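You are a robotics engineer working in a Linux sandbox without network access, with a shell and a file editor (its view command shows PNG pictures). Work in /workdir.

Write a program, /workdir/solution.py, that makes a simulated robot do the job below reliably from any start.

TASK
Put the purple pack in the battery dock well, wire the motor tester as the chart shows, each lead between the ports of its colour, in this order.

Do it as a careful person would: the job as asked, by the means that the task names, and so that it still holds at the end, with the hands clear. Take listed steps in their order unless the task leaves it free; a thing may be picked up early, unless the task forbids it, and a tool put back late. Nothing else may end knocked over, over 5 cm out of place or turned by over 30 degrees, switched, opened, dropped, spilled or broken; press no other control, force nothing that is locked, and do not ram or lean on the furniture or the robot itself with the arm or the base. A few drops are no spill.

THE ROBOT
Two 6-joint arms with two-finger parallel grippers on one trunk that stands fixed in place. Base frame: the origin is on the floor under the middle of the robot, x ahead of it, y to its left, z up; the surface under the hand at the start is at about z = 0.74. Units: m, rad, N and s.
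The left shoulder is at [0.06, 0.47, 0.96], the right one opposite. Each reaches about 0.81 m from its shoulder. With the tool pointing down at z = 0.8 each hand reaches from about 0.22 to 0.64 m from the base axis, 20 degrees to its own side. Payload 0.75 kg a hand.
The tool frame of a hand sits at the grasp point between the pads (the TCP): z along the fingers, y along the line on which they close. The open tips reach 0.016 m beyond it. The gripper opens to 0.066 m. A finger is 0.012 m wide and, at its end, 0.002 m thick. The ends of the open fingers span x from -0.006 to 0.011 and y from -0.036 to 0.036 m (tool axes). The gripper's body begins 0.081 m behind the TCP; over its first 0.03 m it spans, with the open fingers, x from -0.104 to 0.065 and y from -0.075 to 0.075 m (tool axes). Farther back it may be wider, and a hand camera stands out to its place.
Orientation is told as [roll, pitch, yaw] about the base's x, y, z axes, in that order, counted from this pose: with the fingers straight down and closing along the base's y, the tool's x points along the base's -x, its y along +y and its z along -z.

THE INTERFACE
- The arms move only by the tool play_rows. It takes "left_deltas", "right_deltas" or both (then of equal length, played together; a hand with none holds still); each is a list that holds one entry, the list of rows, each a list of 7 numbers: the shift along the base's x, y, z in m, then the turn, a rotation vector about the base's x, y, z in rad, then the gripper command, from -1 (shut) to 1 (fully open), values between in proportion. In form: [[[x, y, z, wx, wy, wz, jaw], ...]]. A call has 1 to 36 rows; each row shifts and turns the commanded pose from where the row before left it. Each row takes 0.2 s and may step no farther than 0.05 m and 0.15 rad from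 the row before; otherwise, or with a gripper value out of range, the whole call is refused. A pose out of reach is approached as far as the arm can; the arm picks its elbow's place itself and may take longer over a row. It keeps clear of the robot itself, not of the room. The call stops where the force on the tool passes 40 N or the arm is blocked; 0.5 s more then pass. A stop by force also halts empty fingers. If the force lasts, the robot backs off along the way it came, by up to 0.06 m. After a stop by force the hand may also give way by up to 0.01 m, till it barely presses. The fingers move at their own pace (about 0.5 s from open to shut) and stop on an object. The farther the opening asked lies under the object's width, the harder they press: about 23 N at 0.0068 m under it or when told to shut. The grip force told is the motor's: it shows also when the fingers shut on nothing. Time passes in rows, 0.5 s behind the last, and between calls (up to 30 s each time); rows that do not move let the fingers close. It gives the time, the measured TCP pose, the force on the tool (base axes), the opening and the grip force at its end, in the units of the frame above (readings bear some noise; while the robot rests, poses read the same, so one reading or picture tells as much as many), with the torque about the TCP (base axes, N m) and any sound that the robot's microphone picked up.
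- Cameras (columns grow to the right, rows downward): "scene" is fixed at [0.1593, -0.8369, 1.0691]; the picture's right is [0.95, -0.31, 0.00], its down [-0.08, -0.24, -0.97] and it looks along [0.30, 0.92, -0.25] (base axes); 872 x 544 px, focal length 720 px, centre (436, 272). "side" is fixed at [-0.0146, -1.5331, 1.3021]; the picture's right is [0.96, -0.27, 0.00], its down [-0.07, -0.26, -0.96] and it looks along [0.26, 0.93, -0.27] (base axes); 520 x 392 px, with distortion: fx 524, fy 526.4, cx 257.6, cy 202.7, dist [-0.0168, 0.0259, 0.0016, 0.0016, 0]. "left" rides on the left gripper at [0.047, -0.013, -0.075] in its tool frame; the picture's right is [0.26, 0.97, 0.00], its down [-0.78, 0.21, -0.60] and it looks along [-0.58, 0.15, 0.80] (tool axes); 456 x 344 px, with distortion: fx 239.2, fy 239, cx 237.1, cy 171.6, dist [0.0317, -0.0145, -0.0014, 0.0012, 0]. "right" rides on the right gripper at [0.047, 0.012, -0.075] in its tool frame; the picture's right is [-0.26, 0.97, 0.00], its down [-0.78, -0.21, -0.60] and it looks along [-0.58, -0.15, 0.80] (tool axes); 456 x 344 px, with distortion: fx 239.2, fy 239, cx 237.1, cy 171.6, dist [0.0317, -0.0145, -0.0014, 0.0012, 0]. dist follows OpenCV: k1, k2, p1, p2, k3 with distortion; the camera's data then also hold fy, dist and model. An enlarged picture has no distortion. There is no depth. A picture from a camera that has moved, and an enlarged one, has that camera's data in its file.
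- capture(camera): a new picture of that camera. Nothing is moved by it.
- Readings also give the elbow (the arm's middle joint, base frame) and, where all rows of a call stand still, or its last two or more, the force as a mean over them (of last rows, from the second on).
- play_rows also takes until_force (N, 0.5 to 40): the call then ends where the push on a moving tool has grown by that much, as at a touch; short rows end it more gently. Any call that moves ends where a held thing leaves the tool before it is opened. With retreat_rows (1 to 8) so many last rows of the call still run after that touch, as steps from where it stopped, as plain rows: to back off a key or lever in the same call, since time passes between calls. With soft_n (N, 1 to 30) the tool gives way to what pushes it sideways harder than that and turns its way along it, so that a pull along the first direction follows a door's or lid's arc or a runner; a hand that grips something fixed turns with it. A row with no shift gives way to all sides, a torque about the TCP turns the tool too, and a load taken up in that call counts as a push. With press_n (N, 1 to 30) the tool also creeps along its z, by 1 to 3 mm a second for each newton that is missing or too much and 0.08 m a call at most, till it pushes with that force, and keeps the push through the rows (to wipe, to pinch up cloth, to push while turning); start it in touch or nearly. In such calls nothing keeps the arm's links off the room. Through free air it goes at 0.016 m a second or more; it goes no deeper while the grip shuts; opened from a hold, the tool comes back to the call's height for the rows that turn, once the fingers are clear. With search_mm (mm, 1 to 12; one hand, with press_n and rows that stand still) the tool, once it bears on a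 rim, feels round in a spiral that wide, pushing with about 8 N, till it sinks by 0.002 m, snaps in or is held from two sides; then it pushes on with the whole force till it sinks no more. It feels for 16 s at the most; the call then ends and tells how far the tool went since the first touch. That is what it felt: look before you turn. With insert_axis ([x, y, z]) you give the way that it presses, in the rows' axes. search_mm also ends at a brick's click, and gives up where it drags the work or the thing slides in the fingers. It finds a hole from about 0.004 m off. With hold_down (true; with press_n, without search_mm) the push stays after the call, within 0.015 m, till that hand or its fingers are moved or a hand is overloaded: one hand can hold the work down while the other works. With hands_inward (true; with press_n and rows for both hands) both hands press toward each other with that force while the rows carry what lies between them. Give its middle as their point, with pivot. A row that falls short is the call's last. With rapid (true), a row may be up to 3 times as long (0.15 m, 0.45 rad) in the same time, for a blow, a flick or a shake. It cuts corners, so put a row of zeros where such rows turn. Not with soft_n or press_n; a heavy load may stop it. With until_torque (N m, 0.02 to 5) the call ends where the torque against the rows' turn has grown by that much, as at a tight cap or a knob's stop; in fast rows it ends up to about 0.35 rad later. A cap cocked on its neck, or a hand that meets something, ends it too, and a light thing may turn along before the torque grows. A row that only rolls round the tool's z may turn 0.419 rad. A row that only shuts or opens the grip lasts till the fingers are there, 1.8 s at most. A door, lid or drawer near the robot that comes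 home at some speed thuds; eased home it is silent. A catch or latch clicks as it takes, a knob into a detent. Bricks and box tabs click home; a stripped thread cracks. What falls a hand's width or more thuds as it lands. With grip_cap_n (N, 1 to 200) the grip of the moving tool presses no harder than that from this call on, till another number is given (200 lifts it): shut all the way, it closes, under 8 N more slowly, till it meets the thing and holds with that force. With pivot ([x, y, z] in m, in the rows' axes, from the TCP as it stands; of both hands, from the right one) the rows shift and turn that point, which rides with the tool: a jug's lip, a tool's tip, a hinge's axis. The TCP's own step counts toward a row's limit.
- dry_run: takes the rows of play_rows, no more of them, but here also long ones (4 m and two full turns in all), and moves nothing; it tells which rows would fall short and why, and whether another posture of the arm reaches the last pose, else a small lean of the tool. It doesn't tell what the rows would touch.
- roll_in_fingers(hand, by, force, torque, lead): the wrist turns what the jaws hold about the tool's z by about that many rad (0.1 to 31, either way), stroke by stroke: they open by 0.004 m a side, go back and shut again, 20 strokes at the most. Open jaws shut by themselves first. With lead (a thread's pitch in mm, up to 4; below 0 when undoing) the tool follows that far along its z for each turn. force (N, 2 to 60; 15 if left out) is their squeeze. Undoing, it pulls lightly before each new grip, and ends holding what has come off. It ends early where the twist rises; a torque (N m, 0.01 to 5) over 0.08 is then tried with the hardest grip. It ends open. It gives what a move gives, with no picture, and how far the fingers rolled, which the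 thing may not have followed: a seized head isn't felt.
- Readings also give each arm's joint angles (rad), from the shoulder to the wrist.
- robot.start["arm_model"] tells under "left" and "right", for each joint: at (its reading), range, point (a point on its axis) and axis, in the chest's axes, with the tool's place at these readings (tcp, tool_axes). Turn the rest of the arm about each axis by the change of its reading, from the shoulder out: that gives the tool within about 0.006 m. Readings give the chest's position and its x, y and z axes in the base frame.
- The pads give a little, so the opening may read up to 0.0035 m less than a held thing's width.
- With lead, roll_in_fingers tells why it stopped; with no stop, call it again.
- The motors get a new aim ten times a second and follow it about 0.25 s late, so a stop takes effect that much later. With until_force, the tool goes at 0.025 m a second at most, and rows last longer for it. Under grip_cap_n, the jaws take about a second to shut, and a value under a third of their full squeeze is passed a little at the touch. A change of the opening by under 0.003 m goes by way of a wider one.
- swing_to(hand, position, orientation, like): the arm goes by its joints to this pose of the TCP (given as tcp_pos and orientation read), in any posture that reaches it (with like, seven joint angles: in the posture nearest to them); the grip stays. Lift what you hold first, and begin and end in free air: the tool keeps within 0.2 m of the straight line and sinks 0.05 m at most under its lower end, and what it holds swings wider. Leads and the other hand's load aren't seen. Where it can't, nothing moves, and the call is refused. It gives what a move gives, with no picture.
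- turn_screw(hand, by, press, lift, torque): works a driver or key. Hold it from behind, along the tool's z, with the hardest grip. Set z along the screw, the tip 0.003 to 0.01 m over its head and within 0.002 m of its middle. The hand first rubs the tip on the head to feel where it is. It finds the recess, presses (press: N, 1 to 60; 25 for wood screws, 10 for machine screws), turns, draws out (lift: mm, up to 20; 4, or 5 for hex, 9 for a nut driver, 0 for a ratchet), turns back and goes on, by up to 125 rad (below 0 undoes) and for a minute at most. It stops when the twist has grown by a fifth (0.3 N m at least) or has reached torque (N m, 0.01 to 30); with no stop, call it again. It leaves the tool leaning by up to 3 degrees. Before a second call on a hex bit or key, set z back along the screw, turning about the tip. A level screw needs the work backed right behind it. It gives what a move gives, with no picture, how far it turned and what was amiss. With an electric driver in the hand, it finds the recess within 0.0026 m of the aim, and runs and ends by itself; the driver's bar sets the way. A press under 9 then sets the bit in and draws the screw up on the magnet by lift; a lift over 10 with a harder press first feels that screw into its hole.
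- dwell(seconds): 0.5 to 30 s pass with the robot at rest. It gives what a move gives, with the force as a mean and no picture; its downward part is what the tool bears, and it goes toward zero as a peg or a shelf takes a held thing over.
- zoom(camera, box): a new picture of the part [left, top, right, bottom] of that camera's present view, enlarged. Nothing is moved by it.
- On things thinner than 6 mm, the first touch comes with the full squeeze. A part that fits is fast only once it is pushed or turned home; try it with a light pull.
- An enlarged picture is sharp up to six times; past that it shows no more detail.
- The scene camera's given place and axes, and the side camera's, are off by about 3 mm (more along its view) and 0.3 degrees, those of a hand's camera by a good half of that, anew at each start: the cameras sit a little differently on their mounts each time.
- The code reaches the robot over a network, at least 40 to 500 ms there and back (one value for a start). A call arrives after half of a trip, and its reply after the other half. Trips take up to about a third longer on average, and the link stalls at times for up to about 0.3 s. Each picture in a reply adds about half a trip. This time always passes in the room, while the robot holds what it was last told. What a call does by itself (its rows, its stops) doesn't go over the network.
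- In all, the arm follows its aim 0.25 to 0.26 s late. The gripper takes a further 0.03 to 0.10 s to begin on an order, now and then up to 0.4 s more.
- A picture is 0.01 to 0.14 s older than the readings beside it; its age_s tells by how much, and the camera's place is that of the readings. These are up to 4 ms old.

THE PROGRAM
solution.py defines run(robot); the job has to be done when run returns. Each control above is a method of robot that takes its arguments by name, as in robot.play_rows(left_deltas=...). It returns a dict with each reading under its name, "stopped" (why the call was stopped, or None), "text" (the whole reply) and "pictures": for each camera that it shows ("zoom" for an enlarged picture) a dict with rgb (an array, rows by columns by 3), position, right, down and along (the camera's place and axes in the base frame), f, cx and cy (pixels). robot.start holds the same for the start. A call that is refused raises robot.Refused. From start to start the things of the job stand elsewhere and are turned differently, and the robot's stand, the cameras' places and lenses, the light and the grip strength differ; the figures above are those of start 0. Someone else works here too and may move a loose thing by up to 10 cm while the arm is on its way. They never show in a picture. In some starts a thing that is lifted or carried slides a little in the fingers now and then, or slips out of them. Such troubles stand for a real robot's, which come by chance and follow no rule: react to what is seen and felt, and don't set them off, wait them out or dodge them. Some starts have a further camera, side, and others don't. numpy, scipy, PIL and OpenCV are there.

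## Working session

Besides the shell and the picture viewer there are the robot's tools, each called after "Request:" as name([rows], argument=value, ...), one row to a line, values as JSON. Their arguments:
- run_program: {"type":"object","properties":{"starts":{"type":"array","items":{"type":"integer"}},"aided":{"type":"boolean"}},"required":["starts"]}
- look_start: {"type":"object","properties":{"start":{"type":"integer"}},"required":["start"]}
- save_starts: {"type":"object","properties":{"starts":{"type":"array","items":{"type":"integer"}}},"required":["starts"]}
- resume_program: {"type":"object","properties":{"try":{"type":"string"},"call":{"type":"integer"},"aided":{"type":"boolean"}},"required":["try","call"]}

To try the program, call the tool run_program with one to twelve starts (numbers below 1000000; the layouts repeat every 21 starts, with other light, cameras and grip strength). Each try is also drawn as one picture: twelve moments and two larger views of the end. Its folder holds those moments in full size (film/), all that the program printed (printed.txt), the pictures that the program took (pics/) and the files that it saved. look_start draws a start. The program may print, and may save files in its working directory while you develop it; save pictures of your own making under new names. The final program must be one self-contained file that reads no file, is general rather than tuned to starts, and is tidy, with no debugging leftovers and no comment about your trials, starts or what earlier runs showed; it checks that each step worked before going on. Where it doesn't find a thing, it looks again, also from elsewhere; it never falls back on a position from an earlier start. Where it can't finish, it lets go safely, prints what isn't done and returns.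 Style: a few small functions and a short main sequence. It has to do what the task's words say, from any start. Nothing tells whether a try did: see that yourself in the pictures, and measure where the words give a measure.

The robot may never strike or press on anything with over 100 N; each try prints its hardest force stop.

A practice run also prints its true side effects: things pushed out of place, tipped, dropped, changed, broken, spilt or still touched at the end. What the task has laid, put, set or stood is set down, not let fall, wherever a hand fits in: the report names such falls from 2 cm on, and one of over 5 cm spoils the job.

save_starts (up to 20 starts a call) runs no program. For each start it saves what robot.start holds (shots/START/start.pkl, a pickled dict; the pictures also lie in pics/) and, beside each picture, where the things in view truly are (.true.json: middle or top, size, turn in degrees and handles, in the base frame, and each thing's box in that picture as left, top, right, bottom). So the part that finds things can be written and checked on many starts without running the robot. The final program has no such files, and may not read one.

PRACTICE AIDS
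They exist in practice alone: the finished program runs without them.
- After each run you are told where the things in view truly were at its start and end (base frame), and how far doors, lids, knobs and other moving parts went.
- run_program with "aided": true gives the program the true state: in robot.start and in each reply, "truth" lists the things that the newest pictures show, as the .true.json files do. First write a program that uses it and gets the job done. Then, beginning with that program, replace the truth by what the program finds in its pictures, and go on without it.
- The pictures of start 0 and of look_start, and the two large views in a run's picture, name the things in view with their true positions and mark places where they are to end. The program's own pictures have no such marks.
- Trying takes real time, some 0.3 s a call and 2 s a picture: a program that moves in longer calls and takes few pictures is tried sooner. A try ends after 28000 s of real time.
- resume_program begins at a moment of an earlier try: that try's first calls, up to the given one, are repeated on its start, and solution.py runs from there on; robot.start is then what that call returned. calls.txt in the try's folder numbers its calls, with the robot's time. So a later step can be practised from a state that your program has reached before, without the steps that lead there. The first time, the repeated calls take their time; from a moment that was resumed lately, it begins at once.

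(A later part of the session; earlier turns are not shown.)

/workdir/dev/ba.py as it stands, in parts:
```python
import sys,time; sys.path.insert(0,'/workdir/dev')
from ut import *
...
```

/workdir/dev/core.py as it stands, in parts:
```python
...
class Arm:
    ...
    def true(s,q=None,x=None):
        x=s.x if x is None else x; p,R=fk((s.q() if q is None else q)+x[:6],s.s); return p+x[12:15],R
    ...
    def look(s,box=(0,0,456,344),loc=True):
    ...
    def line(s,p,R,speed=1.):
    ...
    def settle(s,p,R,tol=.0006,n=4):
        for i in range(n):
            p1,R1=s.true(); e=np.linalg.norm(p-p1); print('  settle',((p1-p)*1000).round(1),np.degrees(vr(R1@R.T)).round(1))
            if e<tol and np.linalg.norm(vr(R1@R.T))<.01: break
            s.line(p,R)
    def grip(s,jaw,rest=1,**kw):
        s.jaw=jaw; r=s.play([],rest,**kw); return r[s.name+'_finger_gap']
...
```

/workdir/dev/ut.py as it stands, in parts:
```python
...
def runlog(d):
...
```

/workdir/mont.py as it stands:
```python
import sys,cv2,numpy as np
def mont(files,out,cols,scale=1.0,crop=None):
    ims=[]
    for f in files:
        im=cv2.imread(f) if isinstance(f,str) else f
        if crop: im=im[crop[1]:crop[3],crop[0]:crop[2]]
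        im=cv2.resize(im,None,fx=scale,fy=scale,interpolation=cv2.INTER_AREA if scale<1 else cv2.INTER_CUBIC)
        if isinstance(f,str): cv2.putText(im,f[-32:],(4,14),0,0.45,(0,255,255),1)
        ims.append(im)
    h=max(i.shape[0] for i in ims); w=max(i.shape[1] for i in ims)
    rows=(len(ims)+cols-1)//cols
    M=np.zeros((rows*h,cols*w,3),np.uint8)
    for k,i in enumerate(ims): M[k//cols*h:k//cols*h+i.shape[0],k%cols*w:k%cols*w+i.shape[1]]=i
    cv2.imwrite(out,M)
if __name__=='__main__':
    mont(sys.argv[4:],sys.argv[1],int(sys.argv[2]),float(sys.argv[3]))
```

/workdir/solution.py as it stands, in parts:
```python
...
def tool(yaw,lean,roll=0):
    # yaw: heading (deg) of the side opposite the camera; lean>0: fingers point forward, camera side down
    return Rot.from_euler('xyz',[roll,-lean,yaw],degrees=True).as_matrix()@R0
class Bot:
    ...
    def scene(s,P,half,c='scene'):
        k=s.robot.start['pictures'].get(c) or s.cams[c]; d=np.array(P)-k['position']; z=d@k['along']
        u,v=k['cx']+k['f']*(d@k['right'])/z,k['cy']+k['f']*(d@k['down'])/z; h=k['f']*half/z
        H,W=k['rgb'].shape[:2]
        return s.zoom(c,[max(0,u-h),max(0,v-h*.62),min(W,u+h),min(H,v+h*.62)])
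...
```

View /workdir/v/a.png

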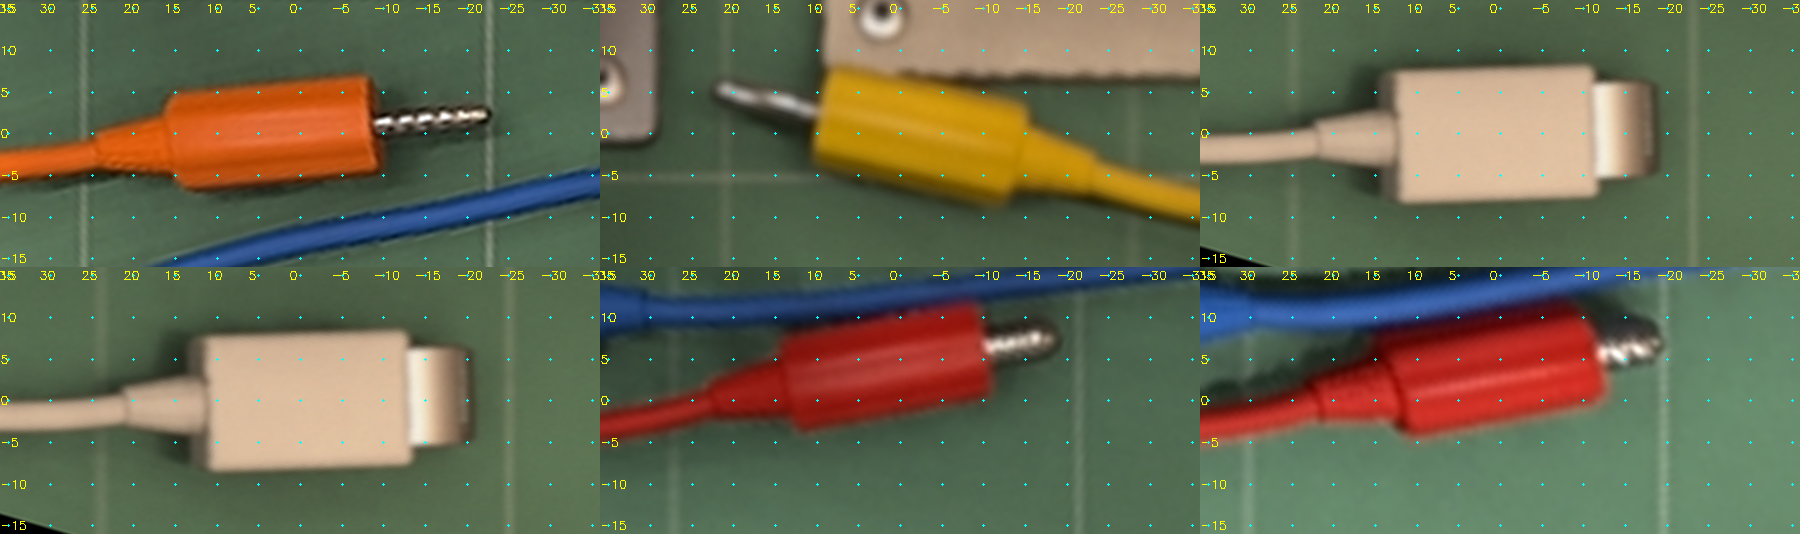

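```bash
cd /workdir; cat > dev/common.py <<'E'
np.set_printoptions(precision=4,suppress=True,linewidth=170)
def setup(robot,hands=('left','right')):
    b=Bot(robot); d=np.array([t for t in b.truth if 'dock' in t['name']][0]['top']); d[2]=0.74; b.origin=d
    arms={h:Arm(b,h) for h in('left','right')}
    for h,a in arms.items(): a.go([0.25,-a.s*0.33,0.98],tool(0,0))
    for h in hands:
        a=arms[h]; g=-a.s
        for p,R in(([.36,g*.12,.95],tool(-g*10,-5)),([.38,g*.2,.86],tool(-g*90,-25)),([.44,g*.08,.88],tool(0,35)),([.42,g*.12,.86],tool(-g*60,30)),([.36,g*.2,.86],tool(g*30,-10))):
            a.go(p,R); a.look()
        print(h,np.degrees(a.x[:6]),a.x[6:]*1e3); a.go([0.25,g*0.33,0.98],tool(0,0))
    return b,arms
def plugs(b,c): return [t for t in b.truth if t['name']==c+' plug']
def showplugs(b,c): print(c,[(t['centre'],t['yaw'],t['tilt']) for t in plugs(b,c)])
E
cat > dev/e3.py <<'E'
def run(robot):
    b,arms=setup(robot,['left']); a=arms['left']
    a.jaw=-.6; a.go([.36,.1,.85],tool(-21,0)); print('finger',a.true(),b.r['left_finger_gap']); b.scene(a.true()[0]+[0,0,.02],.07); b.scene(a.true()[0]+[0,0,.09],.22); a.look()
    t=plugs(b,'blue')[0]; y=np.radians(t['yaw']); d=np.array([-np.sin(y),np.cos(y),0]); c=np.array(t['centre'])-.0025*d; c[2]=.7456
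    R=tool(np.degrees(np.arctan2(-d[1],-d[0])),-33); pad=np.array([.003,0,.009])
    a.jaw=-.3; a.go(c-R@pad+[0,0,.04],R); a.look(); a.settle(c-R@pad+[0,0,.012],R); a.look(); a.settle(c-R@pad,R); a.look()
    b.scene(c,.06); print('gap',a.grip(-1)); a.look(); b.scene(c,.06); showplugs(b,'blue')
    a.line(c-R@pad+[0,0,.05],R); a.look(); b.scene(c+[0,-.08,.03],.2); showplugs(b,'blue')
    a.line(c-R@pad+[0,-.03,.12],R);  b.scene(c+[0,-.08,.06],.2); showplugs(b,'blue')
    a.line(c-R@pad+[0,-.06,.22],R);  b.scene(c+[0,-.08,.12],.25); showplugs(b,'blue')
    R2=tool(-77,57); a.go([.42,.15,.95],R2,.6); b.scene([.42,.1,.9],.25); showplugs(b,'blue')
    a.go([.42,.15,.82],R2,.6); b.scene([.42,.1,.82],.2); showplugs(b,'blue')
    R2=tool(-30,57); port=b.origin+[-.048,.282,.034]
    a.go(port+[0,0,.04]-R2@pad,R2,.6); a.look(); a.settle(port+[0,0,.03]-R2@pad,R2); a.look(); a.look((160,20,310,135)); b.scene(port,.06); b.scene(port,.2); showplugs(b,'blue')
E
cat dev/{base,kin,loc,core,common,e3}.py > solution.py; cat > last.sh <<'E'
ls -d /workdir/runs/* | tail -1
E
```

```text
(no output)
```

Request:
run_program(starts=[0], aided=true)

```text
start 0: the program ran to its end; ended at 66 s after 55 calls; force stops 0; side effects: rig blue lead a is still touched; picture: runs/005_start0/film.png
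truly, at the start (base frame, m): purple pack middle [0.51, -0.28, 0.752], turned 152.0 degrees; battery dock well top [0.542, -0.152, 0.744], turned -90.0 degrees; blue lead middle [0.432, 0.115, 0.743]; blue plug middle [0.402, 0.228, 0.746], turned 13.0 degrees; blue plug middle [0.456, 0.001, 0.746], turned -166.0 degrees; yellow lead middle [0.445, -0.235, 0.743]; yellow plug middle [0.468, -0.121, 0.746], turned -13.0 degrees; yellow plug middle [0.415, -0.348, 0.746], turned 167.0 degrees; orange lead middle [0.442, 0.239, 0.743]; orange plug middle [0.436, 0.355, 0.746], turned 1.0 degrees; orange plug middle [0.446, 0.122, 0.746], turned -175.0 degrees; white lead middle [0.388, -0.059, 0.743]; white plug middle [0.381, 0.055, 0.744], turned 2.0 degrees; white plug middle [0.389, -0.173, 0.744], turned -178.0 degrees; red lead middle [0.298, 0.144, 0.743]; red plug middle [0.288, 0.258, 0.746], turned 3.0 degrees
truly, at the end (base frame, m): purple pack middle [0.51, -0.28, 0.752], turned 152.0 degrees; battery dock well top [0.542, -0.152, 0.744], turned -90.0 degrees; blue lead middle [0.499, 0.061, 0.794]; blue plug middle [0.495, 0.129, 0.802], turned 61.0 degrees; blue plug middle [0.463, 0.073, 0.748], turned -179.0 degrees; yellow lead middle [0.445, -0.235, 0.743]; yellow plug middle [0.468, -0.121, 0.746], turned -13.0 degrees; yellow plug middle [0.415, -0.348, 0.746], turned 167.0 degrees; orange lead middle [0.45, 0.24, 0.743]; orange plug middle [0.436, 0.355, 0.746], turned 4.0 degrees; orange plug middle [0.449, 0.124, 0.746], turned 175.0 degrees; white lead middle [0.388, -0.059, 0.743]; white plug middle [0.381, 0.055, 0.744], turned 2.0 degrees; white plug middle [0.389, -0.173, 0.744], turned -178.0 degrees; red lead middle [0.298, 0.144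, 0.743]; red plug middle [0.288, 0.258, 0.746], turned 3.0 degrees
  loc 4 left 427/955 [  3.1   6.6   5.6 -25.4  49.6  17.5]
  loc 6 left 255/534 [-0.6  1.3  0.2 -1.9 -3.6 -1.4]
  loc 8 left 223/386 [-0.9 -0.2 -0.3  0.7  2.3 -0.3]
  loc 10 left 296/793 [-0.6  0.1 -0.6 -1.   3.3 -1.8]
  loc 12 left 213/462 [-0.3 -0.2 -0.2 -0.5 -0.  -0.2]
left [-0.6283 -0.2619  0.2137  3.1661  0.8454 -0.2754] [-0.1618  0.5551 -1.1139 -1.126   1.0003  0.0079  4.6032  5.62    0.0931]
finger (array([0.3597, 0.1037, 0.8445]), array([[-0.9377,  0.3472, -0.0147],
       [ 0.347 ,  0.9378,  0.0128],
       [ 0.0183,  0.0069, -0.9998]])) 0.014
  loc 17 left 207/709 [ 0.6  0.3  0.5 -0.4 -0.8  0.5]
  loc 19 left 115/220 [-0.2 -0.3 -0.1  1.1 -0.4 -0.6]
  settle [ 1.4 -1.1 28.4] [-0.2  0.1  0.1]
  settle [ 0.5 -0.5  0.5] [-0.  -0.3  0. ]
  settle [-1.5 -0.1 -1.5] [-0.1  0.4 -0.3]
  settle [0.1 0.2 0.7] [0.3 0.  0.1]
  loc 24 left 70/138 [-0.  -0.2 -0.1  0.4  0.6 -0.1]
  settle [ 0.3 -0.4 11.1] [-0.3 -0.2  0.1]
  settle [1.4 0.8 3.6] [ 0.1 -0.4 -0.3]
  settle [1.4 0.6 3.5] [ 0.3 -0.2 -0.2]
  settle [1.4 0.6 3.5] [ 0.3 -0.2 -0. ]
  loc 29 left 61/127 [-0.3 -0.1  0.2  1.   0.4  0. ]
gap 0.0106
  loc 32 left 61/128 [-0.3  0.   0.2  0.4  0.1 -0.1]
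blue [([0.401, 0.227, 0.746], 15.0, 92), ([0.456, 0.001, 0.746], -166.0, 90)]
  loc 35 left 86/202 [ 0.5 -0.1 -0.3 -0.5 -0.9 -0.4]
blue [([0.399, 0.226, 0.777], 14.0, 90), ([0.455, 0.003, 0.746], -165.0, 90)]
blue [([0.401, 0.2, 0.864], 15.0, 92), ([0.453, 0.01, 0.751], -164.0, 65)]
blue [([0.402, 0.167, 0.964], 13.0, 94), ([0.407, 0.136, 0.77], -164.0, 15)]
blue [([0.424, 0.141, 0.943], 13.0, 4), ([0.437, 0.088, 0.803], -121.0, 6)]
blue [([0.421, 0.14, 0.808], 13.0, 3), ([0.462, 0.086, 0.75], -135.0, 68)]
  loc 47 left 101/321 [-0.2  0.3 -0.1 -0.7  0.4  1.3]
  settle [-1.4  1.6  4.6] [0.2 1.  0.2]
  settle [ 0.3 -1.   2.6] [-0.2  0.  -0.1]
  settle [ 0.7 -0.2  0.9] [-0.2 -0.2  0.2]
  settle [-0.8 -0.1 -1.5] [ 0.2  0.3 -0. ]
  loc 52 left 88/317 [-0.  -0.2  0.2 -0.6 -0.1  0.3]
  loc 53 left 48/113 [-0.  -0.3 -0.2 -1.4 -0.2 -0.2]
blue [([0.495, 0.129, 0.802], 61.0, 43), ([0.463, 0.073, 0.748], -179.0, 78)]
```

```bash
cd /workdir; D=$(sh last.sh); sed 's/  */ /g' $D/printed.txt; cat > pm.py <<'E'
import sys; sys.path.insert(0,'/workdir/dev')
from ut import *
# pm.py run cols width [cam filter] [from to] 
d=sys.argv[1]; log,pics=runlog(d); cols=int(sys.argv[2]); W=int(sys.argv[3]); sel=sys.argv[4]; lo,hi=(int(sys.argv[5]),int(sys.argv[6])) if len(sys.argv)>5 else (0,1e9)
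ims=[]
for p in pics:
    if (sel=='all' or p['cam'] in sel.split(',') or str(p['n']) in sel.split(',')) and lo<=p['n']<=hi:
        im=cv2.imread(p['file']); s=W/im.shape[1]; im=cv2.resize(im,None,fx=s,fy=s,interpolation=cv2.INTER_AREA if s<1 else cv2.INTER_CUBIC); cv2.putText(im,'%d %s'%(p['n'],p['cam']),(3,15),0,.5,(0,255,255),1); ims.append(im)
mont(ims,'/workdir/v/a.png',cols); print(len(ims))
E
python3 pm.py $D 4 480 scene
```

```text
 loc 4 left 427/955 [ 3.1 6.6 5.6 -25.4 49.6 17.5]
 loc 6 left 255/534 [-0.6 1.3 0.2 -1.9 -3.6 -1.4]
 loc 8 left 223/386 [-0.9 -0.2 -0.3 0.7 2.3 -0.3]
 loc 10 left 296/793 [-0.6 0.1 -0.6 -1. 3.3 -1.8]
 loc 12 left 213/462 [-0.3 -0.2 -0.2 -0.5 -0. -0.2]
left [-0.6283 -0.2619 0.2137 3.1661 0.8454 -0.2754] [-0.1618 0.5551 -1.1139 -1.126 1.0003 0.0079 4.6032 5.62 0.0931]
finger (array([0.3597, 0.1037, 0.8445]), array([[-0.9377, 0.3472, -0.0147],
 [ 0.347 , 0.9378, 0.0128],
 [ 0.0183, 0.0069, -0.9998]])) 0.014
 loc 17 left 207/709 [ 0.6 0.3 0.5 -0.4 -0.8 0.5]
 loc 19 left 115/220 [-0.2 -0.3 -0.1 1.1 -0.4 -0.6]
 settle [ 1.4 -1.1 28.4] [-0.2 0.1 0.1]
 settle [ 0.5 -0.5 0.5] [-0. -0.3 0. ]
 settle [-1.5 -0.1 -1.5] [-0.1 0.4 -0.3]
 settle [0.1 0.2 0.7] [0.3 0. 0.1]
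 loc 24 left 70/138 [-0. -0.2 -0.1 0.4 0.6 -0.1]
 settle [ 0.3 -0.4 11.1] [-0.3 -0.2 0.1]
 settle [1.4 0.8 3.6] [ 0.1 -0.4 -0.3]
 settle [1.4 0.6 3.5] [ 0.3 -0.2 -0.2]
 settle [1.4 0.6 3.5] [ 0.3 -0.2 -0. ]
 loc 29 left 61/127 [-0.3 -0.1 0.2 1. 0.4 0. ]
gap 0.0106
 loc 32 left 61/128 [-0.3 0. 0.2 0.4 0.1 -0.1]
blue [([0.401, 0.227, 0.746], 15.0, 92), ([0.456, 0.001, 0.746], -166.0, 90)]
 loc 35 left 86/202 [ 0.5 -0.1 -0.3 -0.5 -0.9 -0.4]
blue [([0.399, 0.226, 0.777], 14.0, 90), ([0.455, 0.003, 0.746], -165.0, 90)]
blue [([0.401, 0.2, 0.864], 15.0, 92), ([0.453, 0.01, 0.751], -164.0, 65)]
blue [([0.402, 0.167, 0.964], 13.0, 94), ([0.407, 0.136, 0.77], -164.0, 15)]
blue [([0.424, 0.141, 0.943], 13.0, 4), ([0.437, 0.088, 0.803], -121.0, 6)]
blue [([0.421, 0.14, 0.808], 13.0, 3), ([0.462, 0.086, 0.75], -135.0, 68)]
 loc 47 left 101/321 [-0.2 0.3 -0.1 -0.7 0.4 1.3]
 settle [-1.4 1.6 4.6] [0.2 1. 0.2]
 settle [ 0.3 -1. 2.6] [-0.2 0. -0.1]
 settle [ 0.7 -0.2 0.9] [-0.2 -0.2 0.2]
 settle [-0.8 -0.1 -1.5] [ 0.2 0.3 -0. ]
 loc 52 left 88/317 [-0. -0.2 0.2 -0.6 -0.1 0.3]
 loc 53 left 48/113 [-0. -0.3 -0.2 -1.4 -0.2 -0.2]
blue [([0.495, 0.129, 0.802], 61.0, 43), ([0.463, 0.073, 0.748], -179.0, 78)]
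11
```

View /workdir/v/a.png

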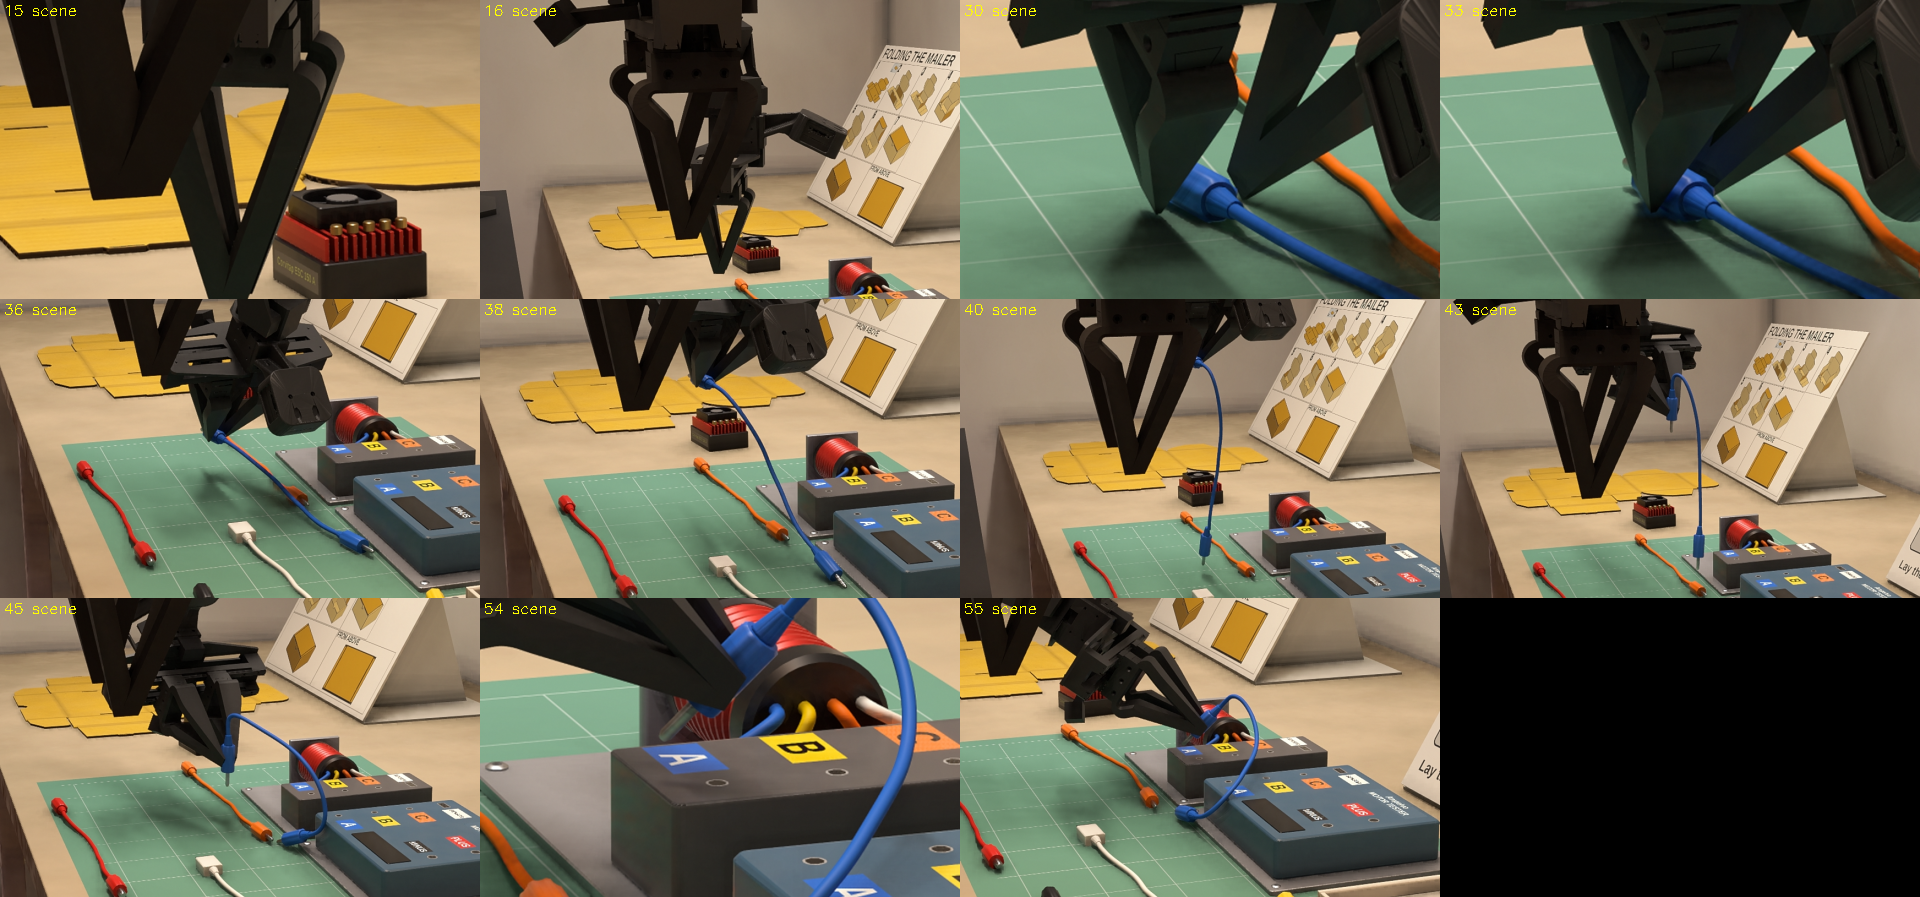

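```bash
cd /workdir; python3 pm.py runs/005_start0 3 600 17,24,32,35,52,53
```

```text
6
```

View /workdir/v/a.png

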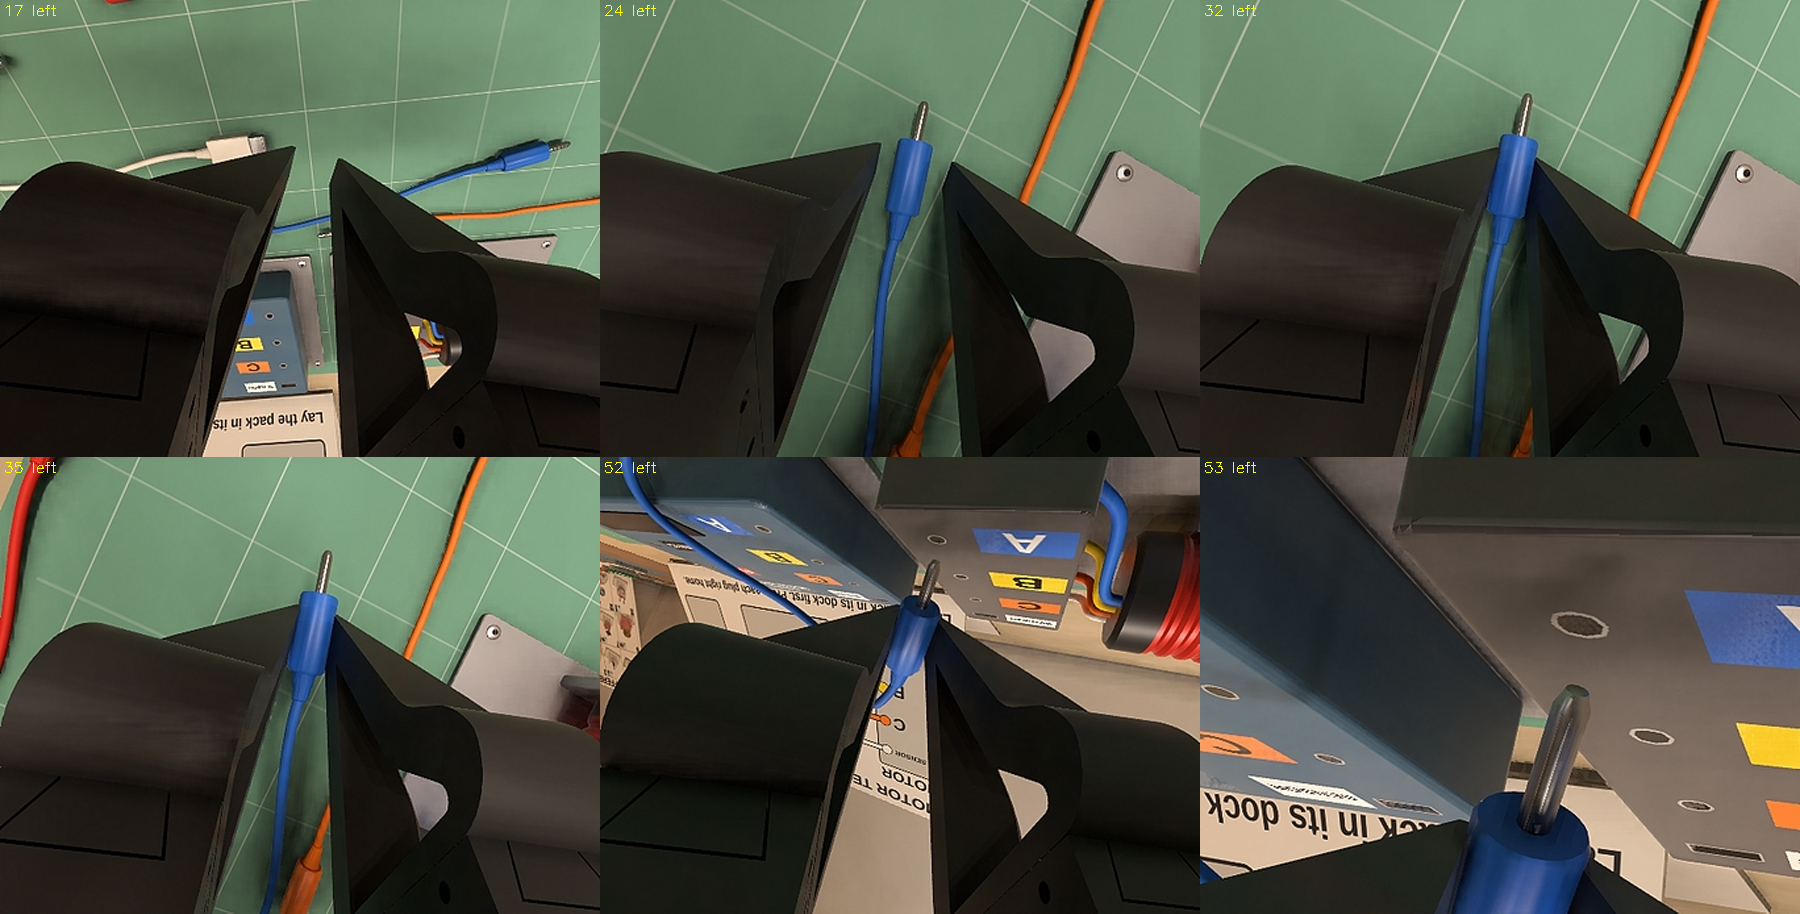

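```bash
cd /workdir; ls; ls dev runs; wc -l dev/*.py; cat dev/base.py dev/kin.py
```

```text
dev
last.sh
mont.py
pics
pm.py
runs
shots
solution.py
start0
v
dev:
ba.py
base.py
common.py
core.py
e1.py
e2.py
e3.py
kin.py
loc.py
ut.py
views.pkl

runs:
002_start0
003_start12
003_start8
004_start20
005_start0
   32 dev/ba.py
   44 dev/base.py
   13 dev/common.py
   77 dev/core.py
   19 dev/e1.py
   20 dev/e2.py
   14 dev/e3.py
   19 dev/kin.py
  120 dev/loc.py
   31 dev/ut.py
  389 total
import time, os, pickle
import numpy as np, cv2
from scipy.spatial.transform import Rotation as Rot
R0=np.diag([-1.,1,-1])
def rv(v): return Rot.from_rotvec(v).as_matrix()
def vr(R): return Rot.from_matrix(R).as_rotvec()
def ori(o): return Rot.from_euler('xyz',o).as_matrix()@R0
def tool(yaw,lean,roll=0):
    # yaw: heading (deg) of the side opposite the camera; lean>0: fingers point forward, camera side down
    return Rot.from_euler('xyz',[roll,-lean,yaw],degrees=True).as_matrix()@R0
class Bot:
    def __init__(s,robot):
        s.robot=robot; s.log=[]; s.n=0; s.take(robot.start,'start',{})
        s.cmd={h:s.pose(h) for h in('left','right')}; s.jaw={'left':1,'right':1}
    def take(s,r,name,kw):
        if 'left_tcp_pos' in r: s.r=r
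        if 'truth' in r: s.truth=r['truth']
        e={k:v for k,v in r.items() if k not in('pictures','text')}
        e['pictures']={c:{k:v for k,v in p.items() if k!='rgb'} for c,p in r.get('pictures',{}).items()}
        e['call']=name; e['kw']=kw; e['n']=s.n; e['cmd']=dict(getattr(s,'cmd',{})); e['text']=r['text']
        s.log.append(e); pickle.dump(s.log,open('log.pkl','wb')); return r
    def call(s,name,**kw):
        s.n+=1; return s.take(getattr(s.robot,name)(**kw),name,kw)
    def pose(s,h): return np.array(s.r[h+'_tcp_pos']),ori(s.r[h+'_orientation'])
    def move(s,h,p=None,R=None,jaw=None,step=0.03,turn=0.14,rest=0,**kw):
        p0,Ra=s.cmd[h]; p=p0 if p is None else np.array(p,float); R=Ra if R is None else R
        if jaw is not None: s.jaw[h]=jaw
        w=vr(R@Ra.T); n=int(max(np.linalg.norm(p-p0)/step,np.linalg.norm(w)/turn))+1
        rows=[[*map(float,(p-p0)/n),*map(float,w/n),s.jaw[h]]]*n+[[0,0,0,0,0,0,s.jaw[h]]]*rest
        s.cmd[h]=(p,R)
        for i in range(0,len(rows),36):
            r=s.call('play_rows',**{h+'_deltas':[rows[i:i+36]]},**kw)
            if r['stopped']:
                print('STOP',s.n,r['stopped']); s.cmd[h]=s.pose(h); break
        ex={k:v for k,v in r.items() if not k.startswith(('left_','right_','chest','left joints','right joints')) and k not in('text','pictures','truth','t','stopped')}
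        if ex: print(s.n,ex)
        return r
    def zoom(s,c,box=(0,0,456,344)): return s.call('zoom',camera=c,box=[float(b) for b in box])['pictures']['zoom']
    def cap(s,c): return s.call('capture',camera=c)['pictures'][c]
    def scene(s,P,half,c='scene'):
        k=s.robot.start['pictures'].get(c) or s.cams[c]; d=np.array(P)-k['position']; z=d@k['along']
        u,v=k['cx']+k['f']*(d@k['right'])/z,k['cy']+k['f']*(d@k['down'])/z; h=k['f']*half/z
        H,W=k['rgb'].shape[:2]
        return s.zoom(c,[max(0,u-h),max(0,v-h*.62),min(W,u+h),min(H,v+h*.62)])
SIDE={'left':-1,'right':1}
L1,L2,L3,KINK=0.30594,0.3,0.1997,0.1974
def Rz(a): c,s=np.cos(a),np.sin(a); return np.array([[c,-s,0],[s,c,0],[0,0,1.]])
def Ry(a): c,s=np.cos(a),np.sin(a); return np.array([[c,0,s],[0,1.,0],[-s,0,c]])
def fk(q,s):
    A=Rz(s*q[0]); F=A@Ry(q[1]+q[2]); R=F@Rz(s*q[3])@Ry(q[4])@Rz(s*q[5])
    return np.array([0.06,-0.47*s,0.96])+L1*(A@Ry(q[1]+KINK))[:,2]+L2*F[:,2]+L3*R[:,2],R
def ik(p,R,s,near=None):
    w=p-L3*R[:,2]-[0.06,-0.47*s,0.96]; d=np.linalg.norm(w)
    if d>L1+L2-1e-4 or d<.1: return None
    az=np.arctan2(w[1],w[0]); t=np.arccos(w[2]/d)
    a2=t-np.arccos((L1**2+d*d-L2**2)/(2*L1*d)); a3=t+np.arccos((L2**2+d*d-L1**2)/(2*L2*d))
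    W=(Rz(az)@Ry(a3)).T@R
    return np.array([s*az,a2-KINK,a3-a2+KINK,s*np.arctan2(W[1,2],W[0,2]),np.arccos(np.clip(W[2,2],-1,1)),s*np.arctan2(W[2,1],-W[2,0])])
def jac(q,s):
    p,R=fk(q,s); J=[]
    for e in np.eye(6)*1e-6:
        p2,R2=fk(q+e,s); J.append(np.r_[p2-p,vr(R2@R.T)]/1e-6)
    return np.array(J).T
```

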